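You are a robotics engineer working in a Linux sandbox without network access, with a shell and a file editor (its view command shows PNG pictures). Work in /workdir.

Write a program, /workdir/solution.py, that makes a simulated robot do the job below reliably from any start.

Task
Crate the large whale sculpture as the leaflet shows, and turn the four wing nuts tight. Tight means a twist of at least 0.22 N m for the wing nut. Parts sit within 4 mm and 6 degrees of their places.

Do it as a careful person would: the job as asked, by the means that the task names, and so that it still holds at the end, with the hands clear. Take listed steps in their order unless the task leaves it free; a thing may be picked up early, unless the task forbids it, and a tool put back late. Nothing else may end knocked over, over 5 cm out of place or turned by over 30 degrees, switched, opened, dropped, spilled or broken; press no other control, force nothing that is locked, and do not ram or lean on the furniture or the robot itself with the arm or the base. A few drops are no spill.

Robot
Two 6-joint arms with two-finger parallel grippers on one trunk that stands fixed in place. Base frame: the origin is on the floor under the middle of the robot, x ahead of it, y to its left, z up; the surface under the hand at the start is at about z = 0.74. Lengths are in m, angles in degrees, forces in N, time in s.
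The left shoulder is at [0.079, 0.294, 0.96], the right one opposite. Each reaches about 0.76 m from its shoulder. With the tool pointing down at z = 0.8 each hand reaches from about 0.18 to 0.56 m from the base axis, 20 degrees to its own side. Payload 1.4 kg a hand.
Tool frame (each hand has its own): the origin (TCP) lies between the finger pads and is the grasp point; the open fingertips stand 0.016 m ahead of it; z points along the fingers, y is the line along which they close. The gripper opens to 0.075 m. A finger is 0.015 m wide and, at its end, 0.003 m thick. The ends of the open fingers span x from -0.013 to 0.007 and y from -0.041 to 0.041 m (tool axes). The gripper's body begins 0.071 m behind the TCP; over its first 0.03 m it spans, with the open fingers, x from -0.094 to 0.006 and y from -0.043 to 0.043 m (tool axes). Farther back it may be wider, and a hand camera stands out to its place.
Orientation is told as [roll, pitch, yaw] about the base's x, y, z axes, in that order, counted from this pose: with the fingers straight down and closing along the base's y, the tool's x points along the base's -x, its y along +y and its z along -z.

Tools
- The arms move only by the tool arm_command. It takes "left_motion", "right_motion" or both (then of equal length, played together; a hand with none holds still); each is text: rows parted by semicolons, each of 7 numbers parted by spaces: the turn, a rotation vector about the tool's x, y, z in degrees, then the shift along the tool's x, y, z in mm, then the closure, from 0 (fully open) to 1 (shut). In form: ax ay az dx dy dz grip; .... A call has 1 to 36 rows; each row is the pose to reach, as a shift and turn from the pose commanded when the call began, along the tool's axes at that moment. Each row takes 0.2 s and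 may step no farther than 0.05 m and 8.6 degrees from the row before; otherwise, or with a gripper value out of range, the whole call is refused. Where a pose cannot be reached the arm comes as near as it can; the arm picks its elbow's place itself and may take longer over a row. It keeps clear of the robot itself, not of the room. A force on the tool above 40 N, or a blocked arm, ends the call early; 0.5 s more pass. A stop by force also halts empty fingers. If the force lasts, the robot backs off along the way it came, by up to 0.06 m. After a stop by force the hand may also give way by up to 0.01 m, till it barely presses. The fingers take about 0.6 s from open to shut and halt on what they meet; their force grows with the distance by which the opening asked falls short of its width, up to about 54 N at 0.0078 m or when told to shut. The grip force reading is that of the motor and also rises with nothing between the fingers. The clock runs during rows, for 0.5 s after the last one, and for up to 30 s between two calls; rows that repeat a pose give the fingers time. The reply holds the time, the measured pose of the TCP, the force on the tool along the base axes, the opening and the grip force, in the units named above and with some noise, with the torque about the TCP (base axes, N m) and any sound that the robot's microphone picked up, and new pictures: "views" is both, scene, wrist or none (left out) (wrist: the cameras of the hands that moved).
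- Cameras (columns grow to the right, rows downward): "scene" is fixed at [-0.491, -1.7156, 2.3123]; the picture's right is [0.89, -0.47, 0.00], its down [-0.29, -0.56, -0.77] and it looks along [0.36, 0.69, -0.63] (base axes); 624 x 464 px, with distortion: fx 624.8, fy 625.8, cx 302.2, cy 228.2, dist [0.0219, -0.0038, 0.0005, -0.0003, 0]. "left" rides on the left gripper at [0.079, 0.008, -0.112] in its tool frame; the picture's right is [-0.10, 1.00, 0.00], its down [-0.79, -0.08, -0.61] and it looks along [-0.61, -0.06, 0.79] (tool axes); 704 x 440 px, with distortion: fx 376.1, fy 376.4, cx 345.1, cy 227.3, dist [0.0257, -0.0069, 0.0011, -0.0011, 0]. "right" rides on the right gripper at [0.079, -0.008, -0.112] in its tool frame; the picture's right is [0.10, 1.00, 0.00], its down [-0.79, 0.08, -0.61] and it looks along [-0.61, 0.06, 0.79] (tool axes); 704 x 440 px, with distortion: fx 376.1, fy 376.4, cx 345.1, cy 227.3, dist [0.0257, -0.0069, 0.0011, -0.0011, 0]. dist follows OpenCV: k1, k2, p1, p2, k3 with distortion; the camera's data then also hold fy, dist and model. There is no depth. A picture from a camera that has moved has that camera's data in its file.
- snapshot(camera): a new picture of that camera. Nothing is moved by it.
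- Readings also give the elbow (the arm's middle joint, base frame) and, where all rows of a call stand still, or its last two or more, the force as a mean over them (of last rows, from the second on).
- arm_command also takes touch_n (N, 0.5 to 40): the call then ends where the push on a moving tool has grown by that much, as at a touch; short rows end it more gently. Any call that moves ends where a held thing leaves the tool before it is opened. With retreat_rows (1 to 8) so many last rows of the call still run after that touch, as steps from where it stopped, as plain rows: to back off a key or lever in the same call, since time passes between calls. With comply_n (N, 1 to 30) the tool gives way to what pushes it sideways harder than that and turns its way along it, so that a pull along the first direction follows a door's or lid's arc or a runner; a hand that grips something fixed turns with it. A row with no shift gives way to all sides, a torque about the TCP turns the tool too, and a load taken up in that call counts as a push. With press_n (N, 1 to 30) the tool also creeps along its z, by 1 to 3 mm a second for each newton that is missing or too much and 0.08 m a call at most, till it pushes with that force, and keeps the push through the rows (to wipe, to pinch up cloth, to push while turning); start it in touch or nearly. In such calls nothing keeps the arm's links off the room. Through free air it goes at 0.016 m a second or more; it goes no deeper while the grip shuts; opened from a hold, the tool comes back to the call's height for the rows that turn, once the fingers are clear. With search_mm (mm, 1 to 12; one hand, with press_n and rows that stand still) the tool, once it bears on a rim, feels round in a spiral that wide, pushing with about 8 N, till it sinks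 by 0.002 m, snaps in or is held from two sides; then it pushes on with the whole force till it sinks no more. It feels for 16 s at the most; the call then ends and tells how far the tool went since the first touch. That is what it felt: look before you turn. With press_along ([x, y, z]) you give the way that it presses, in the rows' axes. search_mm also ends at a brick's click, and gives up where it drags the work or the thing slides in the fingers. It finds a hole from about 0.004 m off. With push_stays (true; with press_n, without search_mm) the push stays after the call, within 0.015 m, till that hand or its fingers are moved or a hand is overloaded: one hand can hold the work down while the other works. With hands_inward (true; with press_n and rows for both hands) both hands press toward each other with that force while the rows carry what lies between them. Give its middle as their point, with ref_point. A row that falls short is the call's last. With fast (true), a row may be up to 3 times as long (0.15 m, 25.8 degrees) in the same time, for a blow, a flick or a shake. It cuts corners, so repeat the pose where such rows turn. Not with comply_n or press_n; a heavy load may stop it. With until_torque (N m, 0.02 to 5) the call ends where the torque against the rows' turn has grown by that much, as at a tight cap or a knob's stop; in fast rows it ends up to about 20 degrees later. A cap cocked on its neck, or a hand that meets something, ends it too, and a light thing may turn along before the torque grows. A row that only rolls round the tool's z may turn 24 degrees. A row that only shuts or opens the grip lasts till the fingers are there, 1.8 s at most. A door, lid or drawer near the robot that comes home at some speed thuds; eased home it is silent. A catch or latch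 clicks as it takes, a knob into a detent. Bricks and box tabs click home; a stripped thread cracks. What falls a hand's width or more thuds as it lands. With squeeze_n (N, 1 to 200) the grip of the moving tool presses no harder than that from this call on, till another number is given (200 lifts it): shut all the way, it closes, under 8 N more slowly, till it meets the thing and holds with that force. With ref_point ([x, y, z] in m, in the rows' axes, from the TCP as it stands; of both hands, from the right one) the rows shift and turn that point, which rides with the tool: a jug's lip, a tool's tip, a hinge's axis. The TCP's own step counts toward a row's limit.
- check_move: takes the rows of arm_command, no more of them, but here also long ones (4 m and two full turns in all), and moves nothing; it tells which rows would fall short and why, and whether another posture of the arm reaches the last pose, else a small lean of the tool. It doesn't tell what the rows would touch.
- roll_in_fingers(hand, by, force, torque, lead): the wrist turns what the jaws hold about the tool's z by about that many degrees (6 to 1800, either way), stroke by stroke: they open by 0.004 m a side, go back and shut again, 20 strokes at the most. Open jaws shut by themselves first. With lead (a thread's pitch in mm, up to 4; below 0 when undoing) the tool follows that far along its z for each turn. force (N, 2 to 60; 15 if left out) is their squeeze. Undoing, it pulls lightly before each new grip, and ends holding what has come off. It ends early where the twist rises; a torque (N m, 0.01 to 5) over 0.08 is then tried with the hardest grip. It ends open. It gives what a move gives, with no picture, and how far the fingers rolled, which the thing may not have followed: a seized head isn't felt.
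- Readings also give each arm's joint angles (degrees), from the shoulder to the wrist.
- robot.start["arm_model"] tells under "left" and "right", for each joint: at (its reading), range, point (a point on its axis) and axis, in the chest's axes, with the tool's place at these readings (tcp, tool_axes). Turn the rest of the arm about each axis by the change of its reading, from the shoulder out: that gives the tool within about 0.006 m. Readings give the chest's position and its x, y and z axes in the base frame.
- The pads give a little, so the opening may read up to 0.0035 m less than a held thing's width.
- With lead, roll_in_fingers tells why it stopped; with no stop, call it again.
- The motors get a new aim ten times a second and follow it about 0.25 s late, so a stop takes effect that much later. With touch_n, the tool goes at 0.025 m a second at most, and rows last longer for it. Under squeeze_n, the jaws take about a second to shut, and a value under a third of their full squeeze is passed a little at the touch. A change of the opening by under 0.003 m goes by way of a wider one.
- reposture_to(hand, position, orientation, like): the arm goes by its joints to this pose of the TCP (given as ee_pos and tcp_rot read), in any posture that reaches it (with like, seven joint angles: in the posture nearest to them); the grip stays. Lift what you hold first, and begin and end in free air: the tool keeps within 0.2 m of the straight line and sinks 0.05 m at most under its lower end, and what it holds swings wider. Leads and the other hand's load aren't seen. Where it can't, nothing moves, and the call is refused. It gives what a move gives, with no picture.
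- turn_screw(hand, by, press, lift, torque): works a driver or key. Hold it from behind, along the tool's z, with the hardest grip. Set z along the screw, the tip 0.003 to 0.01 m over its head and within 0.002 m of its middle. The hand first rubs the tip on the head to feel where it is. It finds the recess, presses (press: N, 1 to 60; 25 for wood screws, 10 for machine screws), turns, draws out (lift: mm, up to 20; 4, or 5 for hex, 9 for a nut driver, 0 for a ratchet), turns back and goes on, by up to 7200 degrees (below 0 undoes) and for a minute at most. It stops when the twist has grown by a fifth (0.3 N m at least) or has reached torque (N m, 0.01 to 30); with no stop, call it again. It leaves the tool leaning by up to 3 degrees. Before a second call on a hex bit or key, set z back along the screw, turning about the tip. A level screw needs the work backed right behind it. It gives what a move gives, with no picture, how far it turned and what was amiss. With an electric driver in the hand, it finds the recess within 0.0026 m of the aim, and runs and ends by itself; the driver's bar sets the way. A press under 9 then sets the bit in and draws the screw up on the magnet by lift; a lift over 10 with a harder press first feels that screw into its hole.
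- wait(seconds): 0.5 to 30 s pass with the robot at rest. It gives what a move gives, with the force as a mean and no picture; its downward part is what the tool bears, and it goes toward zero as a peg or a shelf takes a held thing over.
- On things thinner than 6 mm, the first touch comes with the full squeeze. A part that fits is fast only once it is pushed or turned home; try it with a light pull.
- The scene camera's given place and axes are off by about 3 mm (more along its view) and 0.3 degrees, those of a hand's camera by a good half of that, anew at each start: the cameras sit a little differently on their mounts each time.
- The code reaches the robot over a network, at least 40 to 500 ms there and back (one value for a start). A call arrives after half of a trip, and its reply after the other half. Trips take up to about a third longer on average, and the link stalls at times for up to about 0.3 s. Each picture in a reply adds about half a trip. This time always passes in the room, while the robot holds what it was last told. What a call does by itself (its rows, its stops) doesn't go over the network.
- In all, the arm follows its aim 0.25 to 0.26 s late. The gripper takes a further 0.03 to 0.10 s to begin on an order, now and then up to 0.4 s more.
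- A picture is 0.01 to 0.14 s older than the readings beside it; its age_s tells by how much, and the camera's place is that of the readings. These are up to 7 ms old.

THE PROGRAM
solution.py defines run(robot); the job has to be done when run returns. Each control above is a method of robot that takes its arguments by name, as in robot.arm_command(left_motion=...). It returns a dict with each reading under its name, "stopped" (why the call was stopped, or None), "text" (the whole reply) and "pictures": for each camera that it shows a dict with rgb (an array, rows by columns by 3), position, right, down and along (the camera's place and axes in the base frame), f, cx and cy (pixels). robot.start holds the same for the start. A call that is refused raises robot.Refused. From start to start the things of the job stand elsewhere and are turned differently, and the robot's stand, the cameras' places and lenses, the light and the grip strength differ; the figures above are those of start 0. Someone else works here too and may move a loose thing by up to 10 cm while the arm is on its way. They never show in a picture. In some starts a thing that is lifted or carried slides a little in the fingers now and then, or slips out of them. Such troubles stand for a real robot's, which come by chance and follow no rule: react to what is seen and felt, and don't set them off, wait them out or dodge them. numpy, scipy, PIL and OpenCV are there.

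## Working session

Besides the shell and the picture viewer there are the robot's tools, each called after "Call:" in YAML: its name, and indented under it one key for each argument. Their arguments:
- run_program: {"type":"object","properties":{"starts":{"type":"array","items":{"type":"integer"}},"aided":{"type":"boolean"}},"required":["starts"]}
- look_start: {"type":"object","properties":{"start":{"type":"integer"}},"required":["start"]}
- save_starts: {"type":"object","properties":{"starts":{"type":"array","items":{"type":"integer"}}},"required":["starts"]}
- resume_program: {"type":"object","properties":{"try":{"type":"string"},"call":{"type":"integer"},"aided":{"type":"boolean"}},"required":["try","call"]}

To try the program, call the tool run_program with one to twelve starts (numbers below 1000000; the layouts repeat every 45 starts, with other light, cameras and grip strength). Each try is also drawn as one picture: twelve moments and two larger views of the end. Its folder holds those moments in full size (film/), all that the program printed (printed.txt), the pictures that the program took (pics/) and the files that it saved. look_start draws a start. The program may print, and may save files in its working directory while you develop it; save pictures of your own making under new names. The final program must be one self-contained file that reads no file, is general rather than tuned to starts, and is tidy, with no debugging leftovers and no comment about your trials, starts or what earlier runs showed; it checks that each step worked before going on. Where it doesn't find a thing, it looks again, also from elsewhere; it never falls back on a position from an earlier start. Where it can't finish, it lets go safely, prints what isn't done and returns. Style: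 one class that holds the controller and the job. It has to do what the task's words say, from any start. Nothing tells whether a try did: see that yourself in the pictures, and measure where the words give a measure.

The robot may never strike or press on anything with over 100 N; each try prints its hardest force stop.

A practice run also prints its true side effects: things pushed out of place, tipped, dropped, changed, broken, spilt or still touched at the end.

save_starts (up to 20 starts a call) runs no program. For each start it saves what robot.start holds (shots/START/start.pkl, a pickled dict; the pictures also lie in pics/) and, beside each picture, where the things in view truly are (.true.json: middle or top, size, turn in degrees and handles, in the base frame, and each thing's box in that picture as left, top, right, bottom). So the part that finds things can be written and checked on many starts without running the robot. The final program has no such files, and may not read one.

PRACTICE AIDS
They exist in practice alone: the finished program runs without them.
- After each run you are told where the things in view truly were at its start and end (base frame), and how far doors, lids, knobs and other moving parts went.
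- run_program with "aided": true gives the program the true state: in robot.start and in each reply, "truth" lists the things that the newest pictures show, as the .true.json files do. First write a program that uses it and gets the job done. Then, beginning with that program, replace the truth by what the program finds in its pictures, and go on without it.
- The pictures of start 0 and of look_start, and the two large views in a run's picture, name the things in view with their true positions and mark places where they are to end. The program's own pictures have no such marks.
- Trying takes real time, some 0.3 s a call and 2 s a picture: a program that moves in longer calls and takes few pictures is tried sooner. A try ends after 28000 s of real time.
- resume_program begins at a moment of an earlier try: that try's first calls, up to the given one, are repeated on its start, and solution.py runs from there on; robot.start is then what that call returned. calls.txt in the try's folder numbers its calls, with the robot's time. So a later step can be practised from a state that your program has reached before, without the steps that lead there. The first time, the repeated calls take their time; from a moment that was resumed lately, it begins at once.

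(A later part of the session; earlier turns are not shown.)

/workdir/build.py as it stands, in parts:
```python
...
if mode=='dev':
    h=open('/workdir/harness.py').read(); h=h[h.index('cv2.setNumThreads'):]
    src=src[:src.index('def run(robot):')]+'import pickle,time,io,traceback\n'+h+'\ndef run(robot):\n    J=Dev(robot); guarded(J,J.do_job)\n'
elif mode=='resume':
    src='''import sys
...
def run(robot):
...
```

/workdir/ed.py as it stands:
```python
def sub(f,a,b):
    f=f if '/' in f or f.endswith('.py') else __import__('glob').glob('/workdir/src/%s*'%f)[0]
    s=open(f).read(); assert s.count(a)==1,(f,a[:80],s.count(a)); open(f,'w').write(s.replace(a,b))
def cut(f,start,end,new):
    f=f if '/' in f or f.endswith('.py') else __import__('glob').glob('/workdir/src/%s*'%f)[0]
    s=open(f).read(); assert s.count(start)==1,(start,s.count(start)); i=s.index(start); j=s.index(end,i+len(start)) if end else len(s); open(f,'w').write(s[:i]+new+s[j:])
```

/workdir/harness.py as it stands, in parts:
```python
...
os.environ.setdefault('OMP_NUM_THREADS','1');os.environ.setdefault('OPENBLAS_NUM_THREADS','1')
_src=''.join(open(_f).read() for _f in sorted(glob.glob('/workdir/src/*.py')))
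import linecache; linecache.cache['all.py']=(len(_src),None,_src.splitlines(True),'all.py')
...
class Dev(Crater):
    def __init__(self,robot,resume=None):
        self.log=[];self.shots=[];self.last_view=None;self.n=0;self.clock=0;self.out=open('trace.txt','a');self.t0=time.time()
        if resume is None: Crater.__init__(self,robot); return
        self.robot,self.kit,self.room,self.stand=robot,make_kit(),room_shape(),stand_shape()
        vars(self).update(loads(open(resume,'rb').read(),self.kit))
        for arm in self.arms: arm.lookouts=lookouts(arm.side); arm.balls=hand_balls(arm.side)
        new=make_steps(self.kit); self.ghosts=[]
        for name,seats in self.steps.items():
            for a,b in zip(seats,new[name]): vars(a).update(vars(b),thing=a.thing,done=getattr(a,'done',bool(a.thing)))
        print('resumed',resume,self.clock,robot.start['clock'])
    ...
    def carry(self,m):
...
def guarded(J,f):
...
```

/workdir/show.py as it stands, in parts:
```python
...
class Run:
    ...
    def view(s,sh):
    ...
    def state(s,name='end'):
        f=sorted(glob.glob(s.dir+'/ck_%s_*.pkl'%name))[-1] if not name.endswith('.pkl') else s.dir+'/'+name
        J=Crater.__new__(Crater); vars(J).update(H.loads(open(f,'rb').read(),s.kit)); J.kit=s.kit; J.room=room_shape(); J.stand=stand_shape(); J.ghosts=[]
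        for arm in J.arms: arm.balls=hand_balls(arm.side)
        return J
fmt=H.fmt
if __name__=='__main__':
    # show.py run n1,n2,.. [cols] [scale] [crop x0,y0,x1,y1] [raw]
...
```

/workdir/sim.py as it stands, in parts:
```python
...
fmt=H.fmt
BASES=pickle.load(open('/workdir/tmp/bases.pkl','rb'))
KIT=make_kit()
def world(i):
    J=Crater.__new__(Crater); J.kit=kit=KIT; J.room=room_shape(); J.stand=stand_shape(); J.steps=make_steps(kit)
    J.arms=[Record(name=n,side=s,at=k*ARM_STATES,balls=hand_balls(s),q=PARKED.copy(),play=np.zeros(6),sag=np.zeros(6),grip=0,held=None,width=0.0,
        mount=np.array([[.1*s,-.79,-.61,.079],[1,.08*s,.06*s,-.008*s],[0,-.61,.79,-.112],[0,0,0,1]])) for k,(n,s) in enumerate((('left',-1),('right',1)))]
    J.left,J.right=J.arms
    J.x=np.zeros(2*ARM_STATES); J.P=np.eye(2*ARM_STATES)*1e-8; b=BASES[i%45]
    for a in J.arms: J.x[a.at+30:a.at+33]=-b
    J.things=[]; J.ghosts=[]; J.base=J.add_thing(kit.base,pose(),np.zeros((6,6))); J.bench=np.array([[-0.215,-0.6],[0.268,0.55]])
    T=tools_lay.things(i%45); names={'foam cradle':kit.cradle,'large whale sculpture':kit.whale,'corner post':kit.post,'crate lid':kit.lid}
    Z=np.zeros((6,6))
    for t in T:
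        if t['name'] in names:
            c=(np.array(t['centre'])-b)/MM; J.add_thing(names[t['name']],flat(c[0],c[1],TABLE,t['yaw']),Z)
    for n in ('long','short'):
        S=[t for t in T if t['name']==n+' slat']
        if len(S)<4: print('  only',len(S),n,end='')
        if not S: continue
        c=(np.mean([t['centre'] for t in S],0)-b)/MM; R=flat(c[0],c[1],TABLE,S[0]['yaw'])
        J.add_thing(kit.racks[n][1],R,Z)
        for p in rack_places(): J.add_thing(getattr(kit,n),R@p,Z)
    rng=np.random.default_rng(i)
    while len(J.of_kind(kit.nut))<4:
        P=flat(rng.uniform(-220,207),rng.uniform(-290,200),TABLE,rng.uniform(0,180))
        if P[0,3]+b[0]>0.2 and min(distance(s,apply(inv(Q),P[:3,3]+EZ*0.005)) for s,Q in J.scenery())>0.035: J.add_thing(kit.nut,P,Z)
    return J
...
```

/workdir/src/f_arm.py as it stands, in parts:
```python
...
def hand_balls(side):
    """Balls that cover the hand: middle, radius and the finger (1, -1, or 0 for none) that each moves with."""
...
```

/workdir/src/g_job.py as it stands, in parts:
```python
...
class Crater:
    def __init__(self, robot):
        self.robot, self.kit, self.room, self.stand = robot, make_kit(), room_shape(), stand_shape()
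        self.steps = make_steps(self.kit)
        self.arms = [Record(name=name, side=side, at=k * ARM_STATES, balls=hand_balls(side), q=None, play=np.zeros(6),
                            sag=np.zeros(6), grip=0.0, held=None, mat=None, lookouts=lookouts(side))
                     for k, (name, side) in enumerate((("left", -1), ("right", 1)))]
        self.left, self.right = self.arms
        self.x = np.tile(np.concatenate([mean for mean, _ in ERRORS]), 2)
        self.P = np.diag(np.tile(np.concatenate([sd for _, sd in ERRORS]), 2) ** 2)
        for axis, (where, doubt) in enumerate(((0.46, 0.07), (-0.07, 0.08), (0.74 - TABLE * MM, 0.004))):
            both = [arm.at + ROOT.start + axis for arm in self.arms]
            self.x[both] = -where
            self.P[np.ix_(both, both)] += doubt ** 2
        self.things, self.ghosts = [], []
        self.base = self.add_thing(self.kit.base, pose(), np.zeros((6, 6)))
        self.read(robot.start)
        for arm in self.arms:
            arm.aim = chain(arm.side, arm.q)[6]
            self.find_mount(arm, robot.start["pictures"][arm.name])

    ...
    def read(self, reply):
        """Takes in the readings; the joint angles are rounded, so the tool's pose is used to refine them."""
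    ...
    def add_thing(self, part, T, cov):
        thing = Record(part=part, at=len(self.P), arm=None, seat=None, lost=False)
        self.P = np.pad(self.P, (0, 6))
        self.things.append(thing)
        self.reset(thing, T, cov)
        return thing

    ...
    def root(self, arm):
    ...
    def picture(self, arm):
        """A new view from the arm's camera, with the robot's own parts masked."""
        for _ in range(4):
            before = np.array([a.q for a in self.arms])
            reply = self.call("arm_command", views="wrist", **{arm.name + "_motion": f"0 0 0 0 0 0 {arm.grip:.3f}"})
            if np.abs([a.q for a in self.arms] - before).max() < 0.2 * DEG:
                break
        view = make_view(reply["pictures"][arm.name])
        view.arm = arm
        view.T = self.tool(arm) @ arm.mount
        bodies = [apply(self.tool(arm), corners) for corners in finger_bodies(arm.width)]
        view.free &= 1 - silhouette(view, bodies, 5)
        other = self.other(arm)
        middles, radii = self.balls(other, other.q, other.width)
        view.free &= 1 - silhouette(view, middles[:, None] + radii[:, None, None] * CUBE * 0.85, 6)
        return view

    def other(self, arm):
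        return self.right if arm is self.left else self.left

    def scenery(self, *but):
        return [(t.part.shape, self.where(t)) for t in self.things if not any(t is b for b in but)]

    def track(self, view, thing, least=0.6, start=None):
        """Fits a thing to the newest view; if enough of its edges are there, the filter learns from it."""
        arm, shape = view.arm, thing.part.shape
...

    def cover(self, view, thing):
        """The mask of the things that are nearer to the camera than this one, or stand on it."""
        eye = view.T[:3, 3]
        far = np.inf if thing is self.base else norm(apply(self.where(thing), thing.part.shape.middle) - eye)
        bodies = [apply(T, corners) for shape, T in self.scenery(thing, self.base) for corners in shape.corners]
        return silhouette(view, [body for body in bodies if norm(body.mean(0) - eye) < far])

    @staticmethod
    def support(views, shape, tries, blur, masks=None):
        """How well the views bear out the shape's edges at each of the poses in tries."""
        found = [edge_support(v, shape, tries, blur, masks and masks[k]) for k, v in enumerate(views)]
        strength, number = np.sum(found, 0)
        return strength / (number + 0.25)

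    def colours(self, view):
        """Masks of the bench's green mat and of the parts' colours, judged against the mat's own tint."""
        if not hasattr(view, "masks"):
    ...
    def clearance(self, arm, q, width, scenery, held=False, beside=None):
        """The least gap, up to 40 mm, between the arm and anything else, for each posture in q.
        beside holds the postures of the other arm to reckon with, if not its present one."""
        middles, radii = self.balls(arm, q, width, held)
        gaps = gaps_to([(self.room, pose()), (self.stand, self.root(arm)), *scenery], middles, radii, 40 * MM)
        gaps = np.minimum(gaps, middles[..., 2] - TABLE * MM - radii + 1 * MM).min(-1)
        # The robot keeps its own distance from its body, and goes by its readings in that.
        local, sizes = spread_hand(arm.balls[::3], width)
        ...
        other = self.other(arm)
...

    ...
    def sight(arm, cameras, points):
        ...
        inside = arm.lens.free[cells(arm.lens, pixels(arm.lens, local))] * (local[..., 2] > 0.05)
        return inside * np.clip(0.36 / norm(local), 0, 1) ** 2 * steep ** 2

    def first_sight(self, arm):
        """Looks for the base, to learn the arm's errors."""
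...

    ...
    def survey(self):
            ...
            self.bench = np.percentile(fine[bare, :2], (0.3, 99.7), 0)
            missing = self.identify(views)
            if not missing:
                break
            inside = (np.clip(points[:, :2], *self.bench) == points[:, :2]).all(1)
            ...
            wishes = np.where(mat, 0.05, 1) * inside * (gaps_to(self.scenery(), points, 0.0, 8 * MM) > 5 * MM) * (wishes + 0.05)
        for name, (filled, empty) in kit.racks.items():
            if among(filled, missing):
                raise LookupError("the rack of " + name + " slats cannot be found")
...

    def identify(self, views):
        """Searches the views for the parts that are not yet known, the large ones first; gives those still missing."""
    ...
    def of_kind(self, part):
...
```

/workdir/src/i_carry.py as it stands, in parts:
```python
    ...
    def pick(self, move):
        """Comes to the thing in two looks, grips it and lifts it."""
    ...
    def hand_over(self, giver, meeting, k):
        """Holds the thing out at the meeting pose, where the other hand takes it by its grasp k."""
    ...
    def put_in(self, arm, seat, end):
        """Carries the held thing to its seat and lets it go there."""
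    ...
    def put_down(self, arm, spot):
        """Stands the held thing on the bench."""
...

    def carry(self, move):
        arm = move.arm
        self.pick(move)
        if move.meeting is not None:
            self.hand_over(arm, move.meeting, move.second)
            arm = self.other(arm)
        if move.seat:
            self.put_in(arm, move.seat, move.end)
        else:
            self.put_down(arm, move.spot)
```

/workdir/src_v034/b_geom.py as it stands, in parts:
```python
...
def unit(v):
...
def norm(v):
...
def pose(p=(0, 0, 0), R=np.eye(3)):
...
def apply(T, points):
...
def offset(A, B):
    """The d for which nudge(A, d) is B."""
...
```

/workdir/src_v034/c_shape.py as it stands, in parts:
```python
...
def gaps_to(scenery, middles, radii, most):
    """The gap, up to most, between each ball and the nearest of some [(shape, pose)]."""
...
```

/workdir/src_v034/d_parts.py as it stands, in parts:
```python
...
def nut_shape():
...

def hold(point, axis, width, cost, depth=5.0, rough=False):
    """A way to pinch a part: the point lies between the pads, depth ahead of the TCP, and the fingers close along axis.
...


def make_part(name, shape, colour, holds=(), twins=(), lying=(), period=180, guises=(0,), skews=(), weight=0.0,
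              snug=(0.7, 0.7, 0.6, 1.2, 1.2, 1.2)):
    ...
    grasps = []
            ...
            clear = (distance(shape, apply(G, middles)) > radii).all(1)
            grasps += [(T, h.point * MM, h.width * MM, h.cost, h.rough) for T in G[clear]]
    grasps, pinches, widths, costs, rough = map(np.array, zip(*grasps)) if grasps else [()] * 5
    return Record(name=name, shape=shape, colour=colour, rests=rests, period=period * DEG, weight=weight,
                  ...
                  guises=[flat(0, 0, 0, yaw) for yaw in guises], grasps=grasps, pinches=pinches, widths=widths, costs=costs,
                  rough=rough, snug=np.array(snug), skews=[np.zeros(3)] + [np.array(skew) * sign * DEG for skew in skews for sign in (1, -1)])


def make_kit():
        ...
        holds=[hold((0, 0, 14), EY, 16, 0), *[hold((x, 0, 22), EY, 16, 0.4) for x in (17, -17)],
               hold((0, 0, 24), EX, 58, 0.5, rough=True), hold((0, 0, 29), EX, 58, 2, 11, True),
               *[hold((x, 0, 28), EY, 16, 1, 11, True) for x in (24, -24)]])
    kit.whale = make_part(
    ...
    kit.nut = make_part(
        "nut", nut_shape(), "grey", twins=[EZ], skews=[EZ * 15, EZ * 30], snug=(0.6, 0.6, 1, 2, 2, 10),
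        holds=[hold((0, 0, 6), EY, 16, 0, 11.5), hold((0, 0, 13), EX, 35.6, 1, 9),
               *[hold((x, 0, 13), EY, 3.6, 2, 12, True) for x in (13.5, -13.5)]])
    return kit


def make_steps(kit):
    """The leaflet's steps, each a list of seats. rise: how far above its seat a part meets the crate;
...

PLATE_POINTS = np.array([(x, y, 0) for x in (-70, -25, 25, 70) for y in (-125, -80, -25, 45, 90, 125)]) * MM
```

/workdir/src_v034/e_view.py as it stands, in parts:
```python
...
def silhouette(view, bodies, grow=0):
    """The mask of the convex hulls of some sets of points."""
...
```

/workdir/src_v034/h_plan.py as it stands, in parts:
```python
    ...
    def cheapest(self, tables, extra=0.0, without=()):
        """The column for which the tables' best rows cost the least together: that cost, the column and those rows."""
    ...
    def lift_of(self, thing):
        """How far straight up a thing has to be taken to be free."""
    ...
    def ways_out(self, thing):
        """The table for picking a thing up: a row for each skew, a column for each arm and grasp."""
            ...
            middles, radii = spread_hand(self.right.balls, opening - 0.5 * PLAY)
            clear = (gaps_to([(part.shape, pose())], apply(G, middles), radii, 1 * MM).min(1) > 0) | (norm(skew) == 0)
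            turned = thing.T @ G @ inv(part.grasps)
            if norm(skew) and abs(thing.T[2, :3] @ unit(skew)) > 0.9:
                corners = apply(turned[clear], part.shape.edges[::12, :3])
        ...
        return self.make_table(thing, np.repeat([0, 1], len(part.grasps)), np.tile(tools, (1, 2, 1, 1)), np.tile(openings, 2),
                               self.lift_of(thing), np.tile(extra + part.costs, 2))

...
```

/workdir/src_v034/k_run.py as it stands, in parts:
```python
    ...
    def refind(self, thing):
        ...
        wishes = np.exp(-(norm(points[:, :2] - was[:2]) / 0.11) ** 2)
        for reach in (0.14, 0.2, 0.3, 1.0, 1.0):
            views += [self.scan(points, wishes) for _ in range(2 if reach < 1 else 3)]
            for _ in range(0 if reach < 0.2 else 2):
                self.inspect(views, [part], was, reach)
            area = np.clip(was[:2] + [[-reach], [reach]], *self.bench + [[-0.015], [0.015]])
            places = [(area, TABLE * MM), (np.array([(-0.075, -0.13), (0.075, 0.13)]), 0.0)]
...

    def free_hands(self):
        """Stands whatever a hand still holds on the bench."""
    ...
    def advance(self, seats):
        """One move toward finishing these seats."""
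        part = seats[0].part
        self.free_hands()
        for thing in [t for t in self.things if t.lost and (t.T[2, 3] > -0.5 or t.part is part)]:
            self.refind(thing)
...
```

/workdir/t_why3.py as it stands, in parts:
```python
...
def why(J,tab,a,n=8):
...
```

```bash
cd /workdir && python - <<'EOF'
from ed import *
# per-hold skew limits
cut('d_','def hold(point, axis','def make_part','''def hold(point, axis, width, cost, depth=5.0, rough=False, across=None, skew=(90, 90, 90)):
    """A way to pinch a part: the point lies between the pads, depth ahead of the TCP and across it along the tool's x,
    and the fingers close along axis. They may come to it askew by so many degrees about the part's axes.
    A rough hold will do for fetching the part but not for fitting it."""
    return Record(point=np.array(point, float), axis=unit(axis), width=width, cost=cost, rough=rough, skew=np.radians(skew),
                  pad=np.array([depth / 4 - 4 if across is None else across, 0, depth]))


''')
sub('d_','''            grasps += [(T, h.point * MM, h.width * MM, h.cost, h.rough) for T in G[clear]]
    grasps, pinches, widths, costs, rough = map(np.array, zip(*grasps)) if grasps else [()] * 5''','''            grasps += [(T, h.point * MM, h.width * MM, h.cost, h.rough, h.skew) for T in G[clear]]
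    grasps, pinches, widths, costs, rough, most_skew = map(np.array, zip(*grasps)) if grasps else [()] * 6''')
sub('d_','''rough=rough, snug=np.array(snug), skews=[np.zeros(3)] + [np.array(skew) * sign * DEG for skew in skews for sign in (1, -1)])''','''rough=rough, snug=np.array(snug), most_skew=most_skew,
                  skews=[np.zeros(3)] + [np.array(skew) * sign * DEG for skew in skews for sign in (1, -1)])''')
sub('d_','''               hold((0, 0, 24), EX, 58, 0.5, rough=True), hold((0, 0, 29), EX, 58, 2, 11, True),''','''               hold((0, 0, 24), EX, 58, 0.5, 5, True, skew=(30, 0, 12)), hold((0, 0, 29), EX, 58, 2, 11, True, skew=(30, 0, 12)),''')
cut('d_','''        "nut", nut_shape()''','''    return kit''','''        "nut", nut_shape(), "grey", twins=[EZ], snug=(0.6, 0.6, 1, 2, 2, 10),
        skews=[EZ * 15, EZ * 30, EZ * 45, *[(roll, 0, yaw) for roll in (13, 26) for yaw in (0, 20, -20)]],
        holds=[hold((0, 0, 6), EY, 16, 0, 11.5, skew=(0, 0, 45)), hold((0, 0, 6), EY, 16, 0.7, 12.7, across=3.2, skew=(0, 0, 45)),
               hold((0, 0, 13), EX, 35.6, 1.5, 9, skew=(0, 0, 15)),
               *[hold((x, 0, 13), EY, 3.6, 2, 12, True, skew=(26, 0, 30)) for x in (13.5, -13.5)]])
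''')
sub('h_','''            clear = (gaps_to([(part.shape, pose())], apply(G, middles), radii, 1 * MM).min(1) > 0) | (norm(skew) == 0)
''','''            clear = (gaps_to([(part.shape, pose())], apply(G, middles), radii, 1 * MM).min(1) > 0) | (norm(skew) == 0)
            clear &= (np.abs(skew) < part.most_skew + 0.1 * DEG).all(1)
''')
sub('h_','self.lift_of(thing), np.tile(extra + part.costs, 2))','self.lift_of(thing), np.tile(extra + part.costs, 2) + thing.grudges)')
sub('g_','thing = Record(part=part, at=len(self.P), arm=None, seat=None, lost=False)','thing = Record(part=part, at=len(self.P), arm=None, seat=None, lost=False, grudges=np.zeros(2 * len(part.grasps)))')
cut('i_','    def carry(self, move):',None,'''    def carry(self, move):
        """Makes a move; if it fails, its grasp and those like it are less welcome from then on."""
        arm, grasps = move.arm, move.thing.part.grasps
        try:
            self.pick(move)
            if move.meeting is not None:
                self.hand_over(arm, move.meeting, move.second)
                arm = self.other(arm)
            if move.seat:
                self.put_in(arm, move.seat, move.end)
            else:
                self.put_down(arm, move.spot)
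        except RuntimeError:
            apart = norm(offset(grasps[move.grasp], grasps) / np.repeat([0.03, 25 * DEG], 3))
            move.thing.grudges.reshape(2, -1)[int(move.arm is self.right)] += 2.5 * np.exp(-apart ** 2)
            raise
''')
# floor and platform
sub('g_','self.things, self.ghosts = [], []','self.things, self.ghosts, self.floor = [], [], TABLE * MM')
sub('g_','middles[..., 2] - TABLE * MM - radii + 1 * MM','middles[..., 2] - self.floor - radii + 1 * MM')
sub('g_','''        view.free &= 1 - silhouette(view, middles[:, None] + radii[:, None, None] * CUBE * 0.85, 6)
        return view
''','''        view.free &= 1 - silhouette(view, middles[:, None] + radii[:, None, None] * CUBE * 0.85, 6)
        rows, columns = np.indices(view.free.shape)
        rays = np.dstack([(np.dstack([columns, rows]) - view.c) / view.f, np.ones(rows.shape)]) @ view.T[:3, :3].T
        view.free &= ~self.under_platform(arm, view.T[:3, 3], rays)
        return view

    def under_platform(self, arm, eyes, rays):
        """Which downward rays meet the robot's own platform, which stands out over the bench."""
        x, _, z = apply(self.root(arm), PLATFORM_EDGE)
        return (rays[..., 2] < 0) & (eyes[..., 2] > z) & ((x - eyes[..., 0]) * rays[..., 2] < (z - eyes[..., 2]) * rays[..., 0])
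''')
sub('d_','''PLATE_POINTS =''','''PLATFORM_EDGE = np.array([0.163, 0, 0.878])
PLATE_POINTS =''')
sub('g_','''    @staticmethod
    def sight(arm, cameras, points):''','''    def sight(self, arm, cameras, points):''')
sub('g_','''        return inside * np.clip(0.36''','''        inside *= ~self.under_platform(arm, cameras[..., None, :3, 3], points - cameras[..., None, :3, 3])
        return inside * np.clip(0.36''')
sub('g_','''        for arm in self.arms:
            self.first_sight(arm)
''','''        self.keep_high(True)
        for arm in self.arms:
            self.first_sight(arm)
''')
sub('g_','''            missing = self.identify(views)
''','''            missing = self.identify(views)
            self.keep_high(any(part is not kit.nut for part in missing))
''')
sub('g_','''        for name, (filled, empty) in kit.racks.items():
            if among''','''        self.keep_high(False)
        for name, (filled, empty) in kit.racks.items():
            if among''')
sub('g_','''    def first_sight(self, arm):''','''    def keep_high(self, high):
        """While a tall thing may stand anywhere, the hands stay above its height."""
        self.floor = (TABLE + 90 * high) * MM

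    def first_sight(self, arm):''')
sub('k_','''        for reach in (0.14, 0.2, 0.3, 1.0, 1.0):
            views +=''','''        for reach in (0.14, 0.2, 0.3, 1.0, 1.0):
            self.keep_high(part is not self.kit.nut)
            views +=''')
sub('k_','''            area = np.clip(was[:2]''','''            self.keep_high(False)
            area = np.clip(was[:2]''')
sub('k_','''        part = seats[0].part
        self.free_hands()''','''        part = seats[0].part
        self.keep_high(False)
        self.free_hands()''')
EOF
sed -i 's/J.things=\[\]; J.ghosts=\[\];/J.things=[]; J.ghosts=[]; J.floor=TABLE*MM;/' sim.py
python - <<'EOF'
import sys; sys.path.insert(0,'/workdir')
from ed import *
sub('show.py',"        for arm in J.arms: arm.balls=hand_balls(arm.side)\n","        for arm in J.arms: arm.balls=hand_balls(arm.side)\n        J.floor=TABLE*MM\n        for t in J.things: t.grudges=np.zeros(2*len(t.part.grasps))\n")
sub('harness.py',"new=make_steps(self.kit); self.ghosts=[]","new=make_steps(self.kit); self.ghosts=[]; self.floor=TABLE*MM\n        for t in self.things: t.grudges=np.zeros(2*len(t.part.grasps))")
EOF
cd /workdir; python t_why3.py | head -20 | cut -c1-150
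```

```text
(-221.4 -88.2 -25.8|0.2 0.0 78.5) [ 0.18 -0.25  0.74]
left feasible 805 of 9158
  tilt 44 row 7 pinch [13.5  0.  13. ] w 4 z [-0.3  -0.62 -0.72] y [ 0.95 -0.19 -0.23] room 47 j3 gaps none/base/rest [3. 3. 3.] cost 4.3
  tilt 49 row 7 pinch [13.5  0.  13. ] w 4 z [-0.3  -0.7  -0.65] y [ 0.95 -0.19 -0.23] room 45 j5 gaps none/base/rest [3. 3. 3.] cost 4.3
  tilt 55 row 7 pinch [13.5  0.  13. ] w 4 z [-0.29 -0.77 -0.57] y [ 0.95 -0.19 -0.23] room 43 j5 gaps none/base/rest [3. 3. 3.] cost 4.3
  tilt 38 row 7 pinch [13.5  0.  13. ] w 4 z [-0.3  -0.54 -0.79] y [ 0.95 -0.19 -0.23] room 36 j3 gaps none/base/rest [2. 2. 2.] cost 4.2
  tilt 46 row 11 pinch [13.5  0.  13. ] w 4 z [-0.5  -0.51 -0.7 ] y [ 0.83 -0.51 -0.22] room 27 j3 gaps none/base/rest [2. 2. 2.] cost 5.2
  tilt 52 row 11 pinch [13.5  0.  13. ] w 4 z [-0.53 -0.58 -0.62] y [ 0.83 -0.51 -0.22] room 32 j5 gaps none/base/rest [2. 2. 1.] cost 5.3
  tilt 33 row 7 pinch [13.5  0.  13. ] w 4 z [-0.29 -0.45 -0.84] y [ 0.95 -0.19 -0.23] room 23 j3 gaps none/base/rest [0. 0. 0.] cost 4.2
  tilt 44 row 7 pinch [-13.5   0.   13. ] w 4 z [-0.3  -0.62 -0.72] y [ 0.95 -0.19 -0.23] room 37 j3 gaps none/base/rest [-1. -1. -1.] cost 4.3
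right feasible 2115 of 9158
  tilt 38 row 15 pinch [13.5  0.  13. ] w 4 z [-0.46  0.41 -0.79] y [ 0.89  0.16 -0.43] room 29 j3 gaps none/base/rest [-1. -1. -1.] cost 6.0
  tilt 34 row 15 pinch [13.5  0.  13. ] w 4 z [-0.46  0.31 -0.83] y [ 0.89  0.16 -0.43] room 28 j3 gaps none/base/rest [-2. -2. -2.] cost 5.9
  tilt 42 row 15 pinch [13.5  0.  13. ] w 4 z [-0.45  0.5  -0.74] y [ 0.89  0.16 -0.43] room 30 j3 gaps none/base/rest [-3. -3. -3.] cost 6.0
  tilt 29 row 9 pinch [13.5  0.  13. ] w 4 z [-0.27  0.41 -0.87] y [ 0.96  0.15 -0.22] room 19 j3 gaps none/base/rest [-4. -4. -4.] cost 5.1
  tilt 24 row 9 pinch [13.5  0.  13. ] w 4 z [-0.26  0.31 -0.91] y [ 0.96  0.15 -0.22] room 17 j3 gaps none/base/rest [-4. -4. -4.] cost 5.1
  tilt 30 row 5 pinch [13.5  0.  13. ] w 4 z [-0.28  0.42 -0.86] y [ 0.83  0.55 -0.  ] room 23 j3 gaps none/base/rest [-5. -5. -5.] cost inf
  tilt 35 row 9 pinch [13.5  0.  13. ] w 4 z [-0.27  0.5  -0.82] y [ 0.96  0.15 -0.22] room 21 j3 gaps none/base/rest [-5. -5. -5.] cost 5.2
  tilt 44 row 7 pinch [13.5  0.  13. ] w 4 z [-0.3  -0.62 -0.72] y [-0.95  0.19  0.23] room 21 j4 gaps none/base/rest [-4. -4. -5.] cost 4.3
(-184.1 -118.3 -9.8|29.2 88.8 15.7) [ 0.16 -0.18  0.76]
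```

```bash
cd /workdir && python sim.py "[18,34]" | cut -c1-300; python t_top.py "[18,34,0]"; python - <<'EOF'
from sim import *
from t_why3 import why
for i in (18,34):
    J=world(i)
    for c in J.of_kind(KIT.cradle):
        o=J.ways_out(c)
        if not np.isfinite(J.cheapest([o])[0]):
            print(i,fmt(c.T),(c.T[:3,3]+BASES[i]).round(3))
            for a in (0,1): why(J,J.ways_out(c),a,4)
EOF
```

```text
18 [ 0.51 -0.06] 16s cradles:cradlX[out - in LR] wha{l33R*:10.6} pos{<early nut>r36s15*:10.6} low{l60/60v75L:7.7}
34 [ 0.55 -0.01] 11s cradles:cradlX[out - in LR] wha{l36*:8.1 l26R*:12.3} pos{l57s15/42:7.8} low{r60><87,53/78v78L:20.5} upp{l36*:12.0 r0><48,35/78v34L:17.3} wing nuts:nutX[out -/-/- in LR/R/LR]
18 (207.0 18.0 -25.7|0.0 0.0 138.0) [ 0.72 -0.04  0.74]
left feasible 172 of 17640
  tilt 59 row 12 pinch [24.  0. 28.] w 16 z [ 0.8  -0.32 -0.51] y [0.58 0.64 0.5 ] room 8 j3 gaps none/base/rest [ 8. -4.  5.] cost 5.3
  tilt 64 row 14 pinch [24.  0. 28.] w 16 z [ 0.54 -0.72 -0.44] y [0.84 0.43 0.34] room 10 j3 gaps none/base/rest [  1. -10.   1.] cost inf
  tilt 64 row 12 pinch [24.  0. 28.] w 16 z [ 0.81 -0.39 -0.43] y [0.58 0.64 0.5 ] room 19 j3 gaps none/base/rest [  7. -12.  -3.] cost 4.9
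  tilt 60 row 0 pinch [24.  0. 28.] w 16 z [ 0.64 -0.58 -0.5 ] y [0.67 0.74 0.  ] room 3 j3 gaps none/base/rest [  4. -13.  -7.] cost 2.5
right feasible 300 of 17640
  tilt 54 row 20 pinch [24.  0. 28.] w 16 z [ 0.81  0.07 -0.59] y [0.09 0.97 0.24] room 10 j3 gaps none/base/rest [13. -6. 13.] cost 5.9
  tilt 54 row 7 pinch [24.  0. 28.] w 16 z [ 0.8   0.08 -0.59] y [-0.1   0.99  0.  ] room 5 j3 gaps none/base/rest [20. -7. 20.] cost 7.3
  tilt 56 row 14 pinch [ 0.  0. 29.] w 58 z [ 0.71  0.42 -0.56] y [-0.47  0.88  0.06] room 5 j3 gaps none/base/rest [ 16. -11.  16.] cost inf
  tilt 63 row 9 pinch [ 0.  0. 29.] w 58 z [ 0.6   0.66 -0.45] y [-0.74  0.67  0.  ] room 7 j3 gaps none/base/rest [ -4. -11.  -4.] cost inf
34 (147.0 -78.0 -25.7|0.0 0.0 24.0) [ 0.7  -0.09  0.74]
left feasible 47 of 17640
  tilt 71 row 18 pinch [-24.   0.  28.] w 16 z [ 0.9  -0.29 -0.32] y [ 0.21  0.95 -0.24] room 11 j3 gaps none/base/rest [-26. -27. -26.] cost inf
  tilt 72 row 8 pinch [-24.   0.  28.] w 16 z [ 0.87 -0.39 -0.31] y [0.41 0.91 0.  ] room 12 j3 gaps none/base/rest [-28. -28. -28.] cost inf
  tilt 74 row 20 pinch [ 0.  0. 29.] w 58 z [ 0.82 -0.5  -0.27] y [ 0.5   0.86 -0.08] room 5 j3 gaps none/base/rest [-33. -33. -33.] cost inf
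  tilt 76 row 17 pinch [ 0.  0. 29.] w 58 z [ 0.85 -0.47 -0.24] y [0.5  0.86 0.08] room 7 j3 gaps none/base/rest [-37. -37. -37.] cost inf
right feasible 766 of 17640
  tilt 49 row 14 pinch [-24.   0.  28.] w 16 z [ 0.73 -0.19 -0.66] y [-0.05  0.94 -0.34] room 6 j3 gaps none/base/rest [12. -0. 12.] cost 5.3
  tilt 54 row 18 pinch [-24.   0.  28.] w 16 z [ 0.74 -0.32 -0.59] y [ 0.21  0.95 -0.24] room 6 j3 gaps none/base/rest [13. -2. 13.] cost 6.3
  tilt 50 row 12 pinch [-17.   0.  22.] w 16 z [ 0.76 -0.07 -0.64] y [-0.35  0.79 -0.5 ] room 15 j3 gaps none/base/rest [-3. -3. -3.] cost 4.2
  tilt 54 row 14 pinch [-24.   0.  28.] w 16 z [ 0.79 -0.16 -0.58] y [-0.05  0.94 -0.34] room 24 j3 gaps none/base/rest [12. -3. 12.] cost 4.7
```

View /workdir/tmp/a.png

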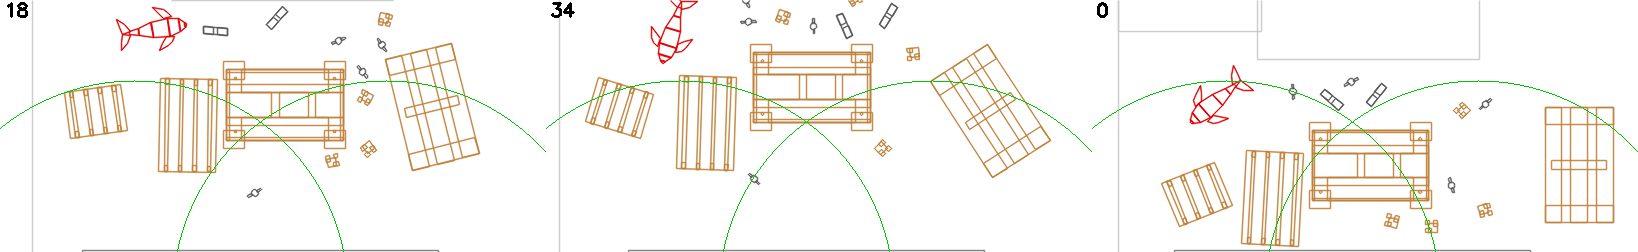

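```bash
cd /workdir && python - <<'EOF'
from ed import *
sub('d_','''               *[hold((x, 0, 28), EY, 16, 1, 11, True) for x in (24, -24)]])''','''               *[hold((x, 0, 28), EY, 16, 1, 11, True) for x in (24, -24)],
               *[hold((x, 0, 32), EY, 16, 3, 13.5, True, across) for x in (26, -26) for across in (3, -2)]])''')
sub('build.py',"elif mode=='resume':","""elif mode=='survey':
    h=open('/workdir/harness.py').read(); h=h[h.index('cv2.setNumThreads'):]
    src=src[:src.index('def run(robot):')]+'import pickle,time,io,traceback\\n'+h+'\\ndef run(robot):\\n    J=Dev(robot); guarded(J,J.survey); print([t.part.name for t in J.things if t.lost])\\n'
elif mode=='resume':""")
EOF
python sim.py "[18,34]" | cut -c1-300; python build.py survey
```

```text
18 [ 0.51 -0.06] 16s cra{r54s28R*:13.8} wha{l33R*:10.6} pos{<early nut>r36s15*:10.6} low{l60/60v75L:7.7}
34 [ 0.55 -0.01] 11s cra{r59s30R*:15.4} wha{l36*:8.1 l26R*:12.3} pos{l57s15/42:7.8} low{r60><87,53/78v78L:20.5} upp{l36*:12.0 r0><48,35/78v34L:17.3} wing nuts:nutX[out -/-/- in LR/R/LR]
```

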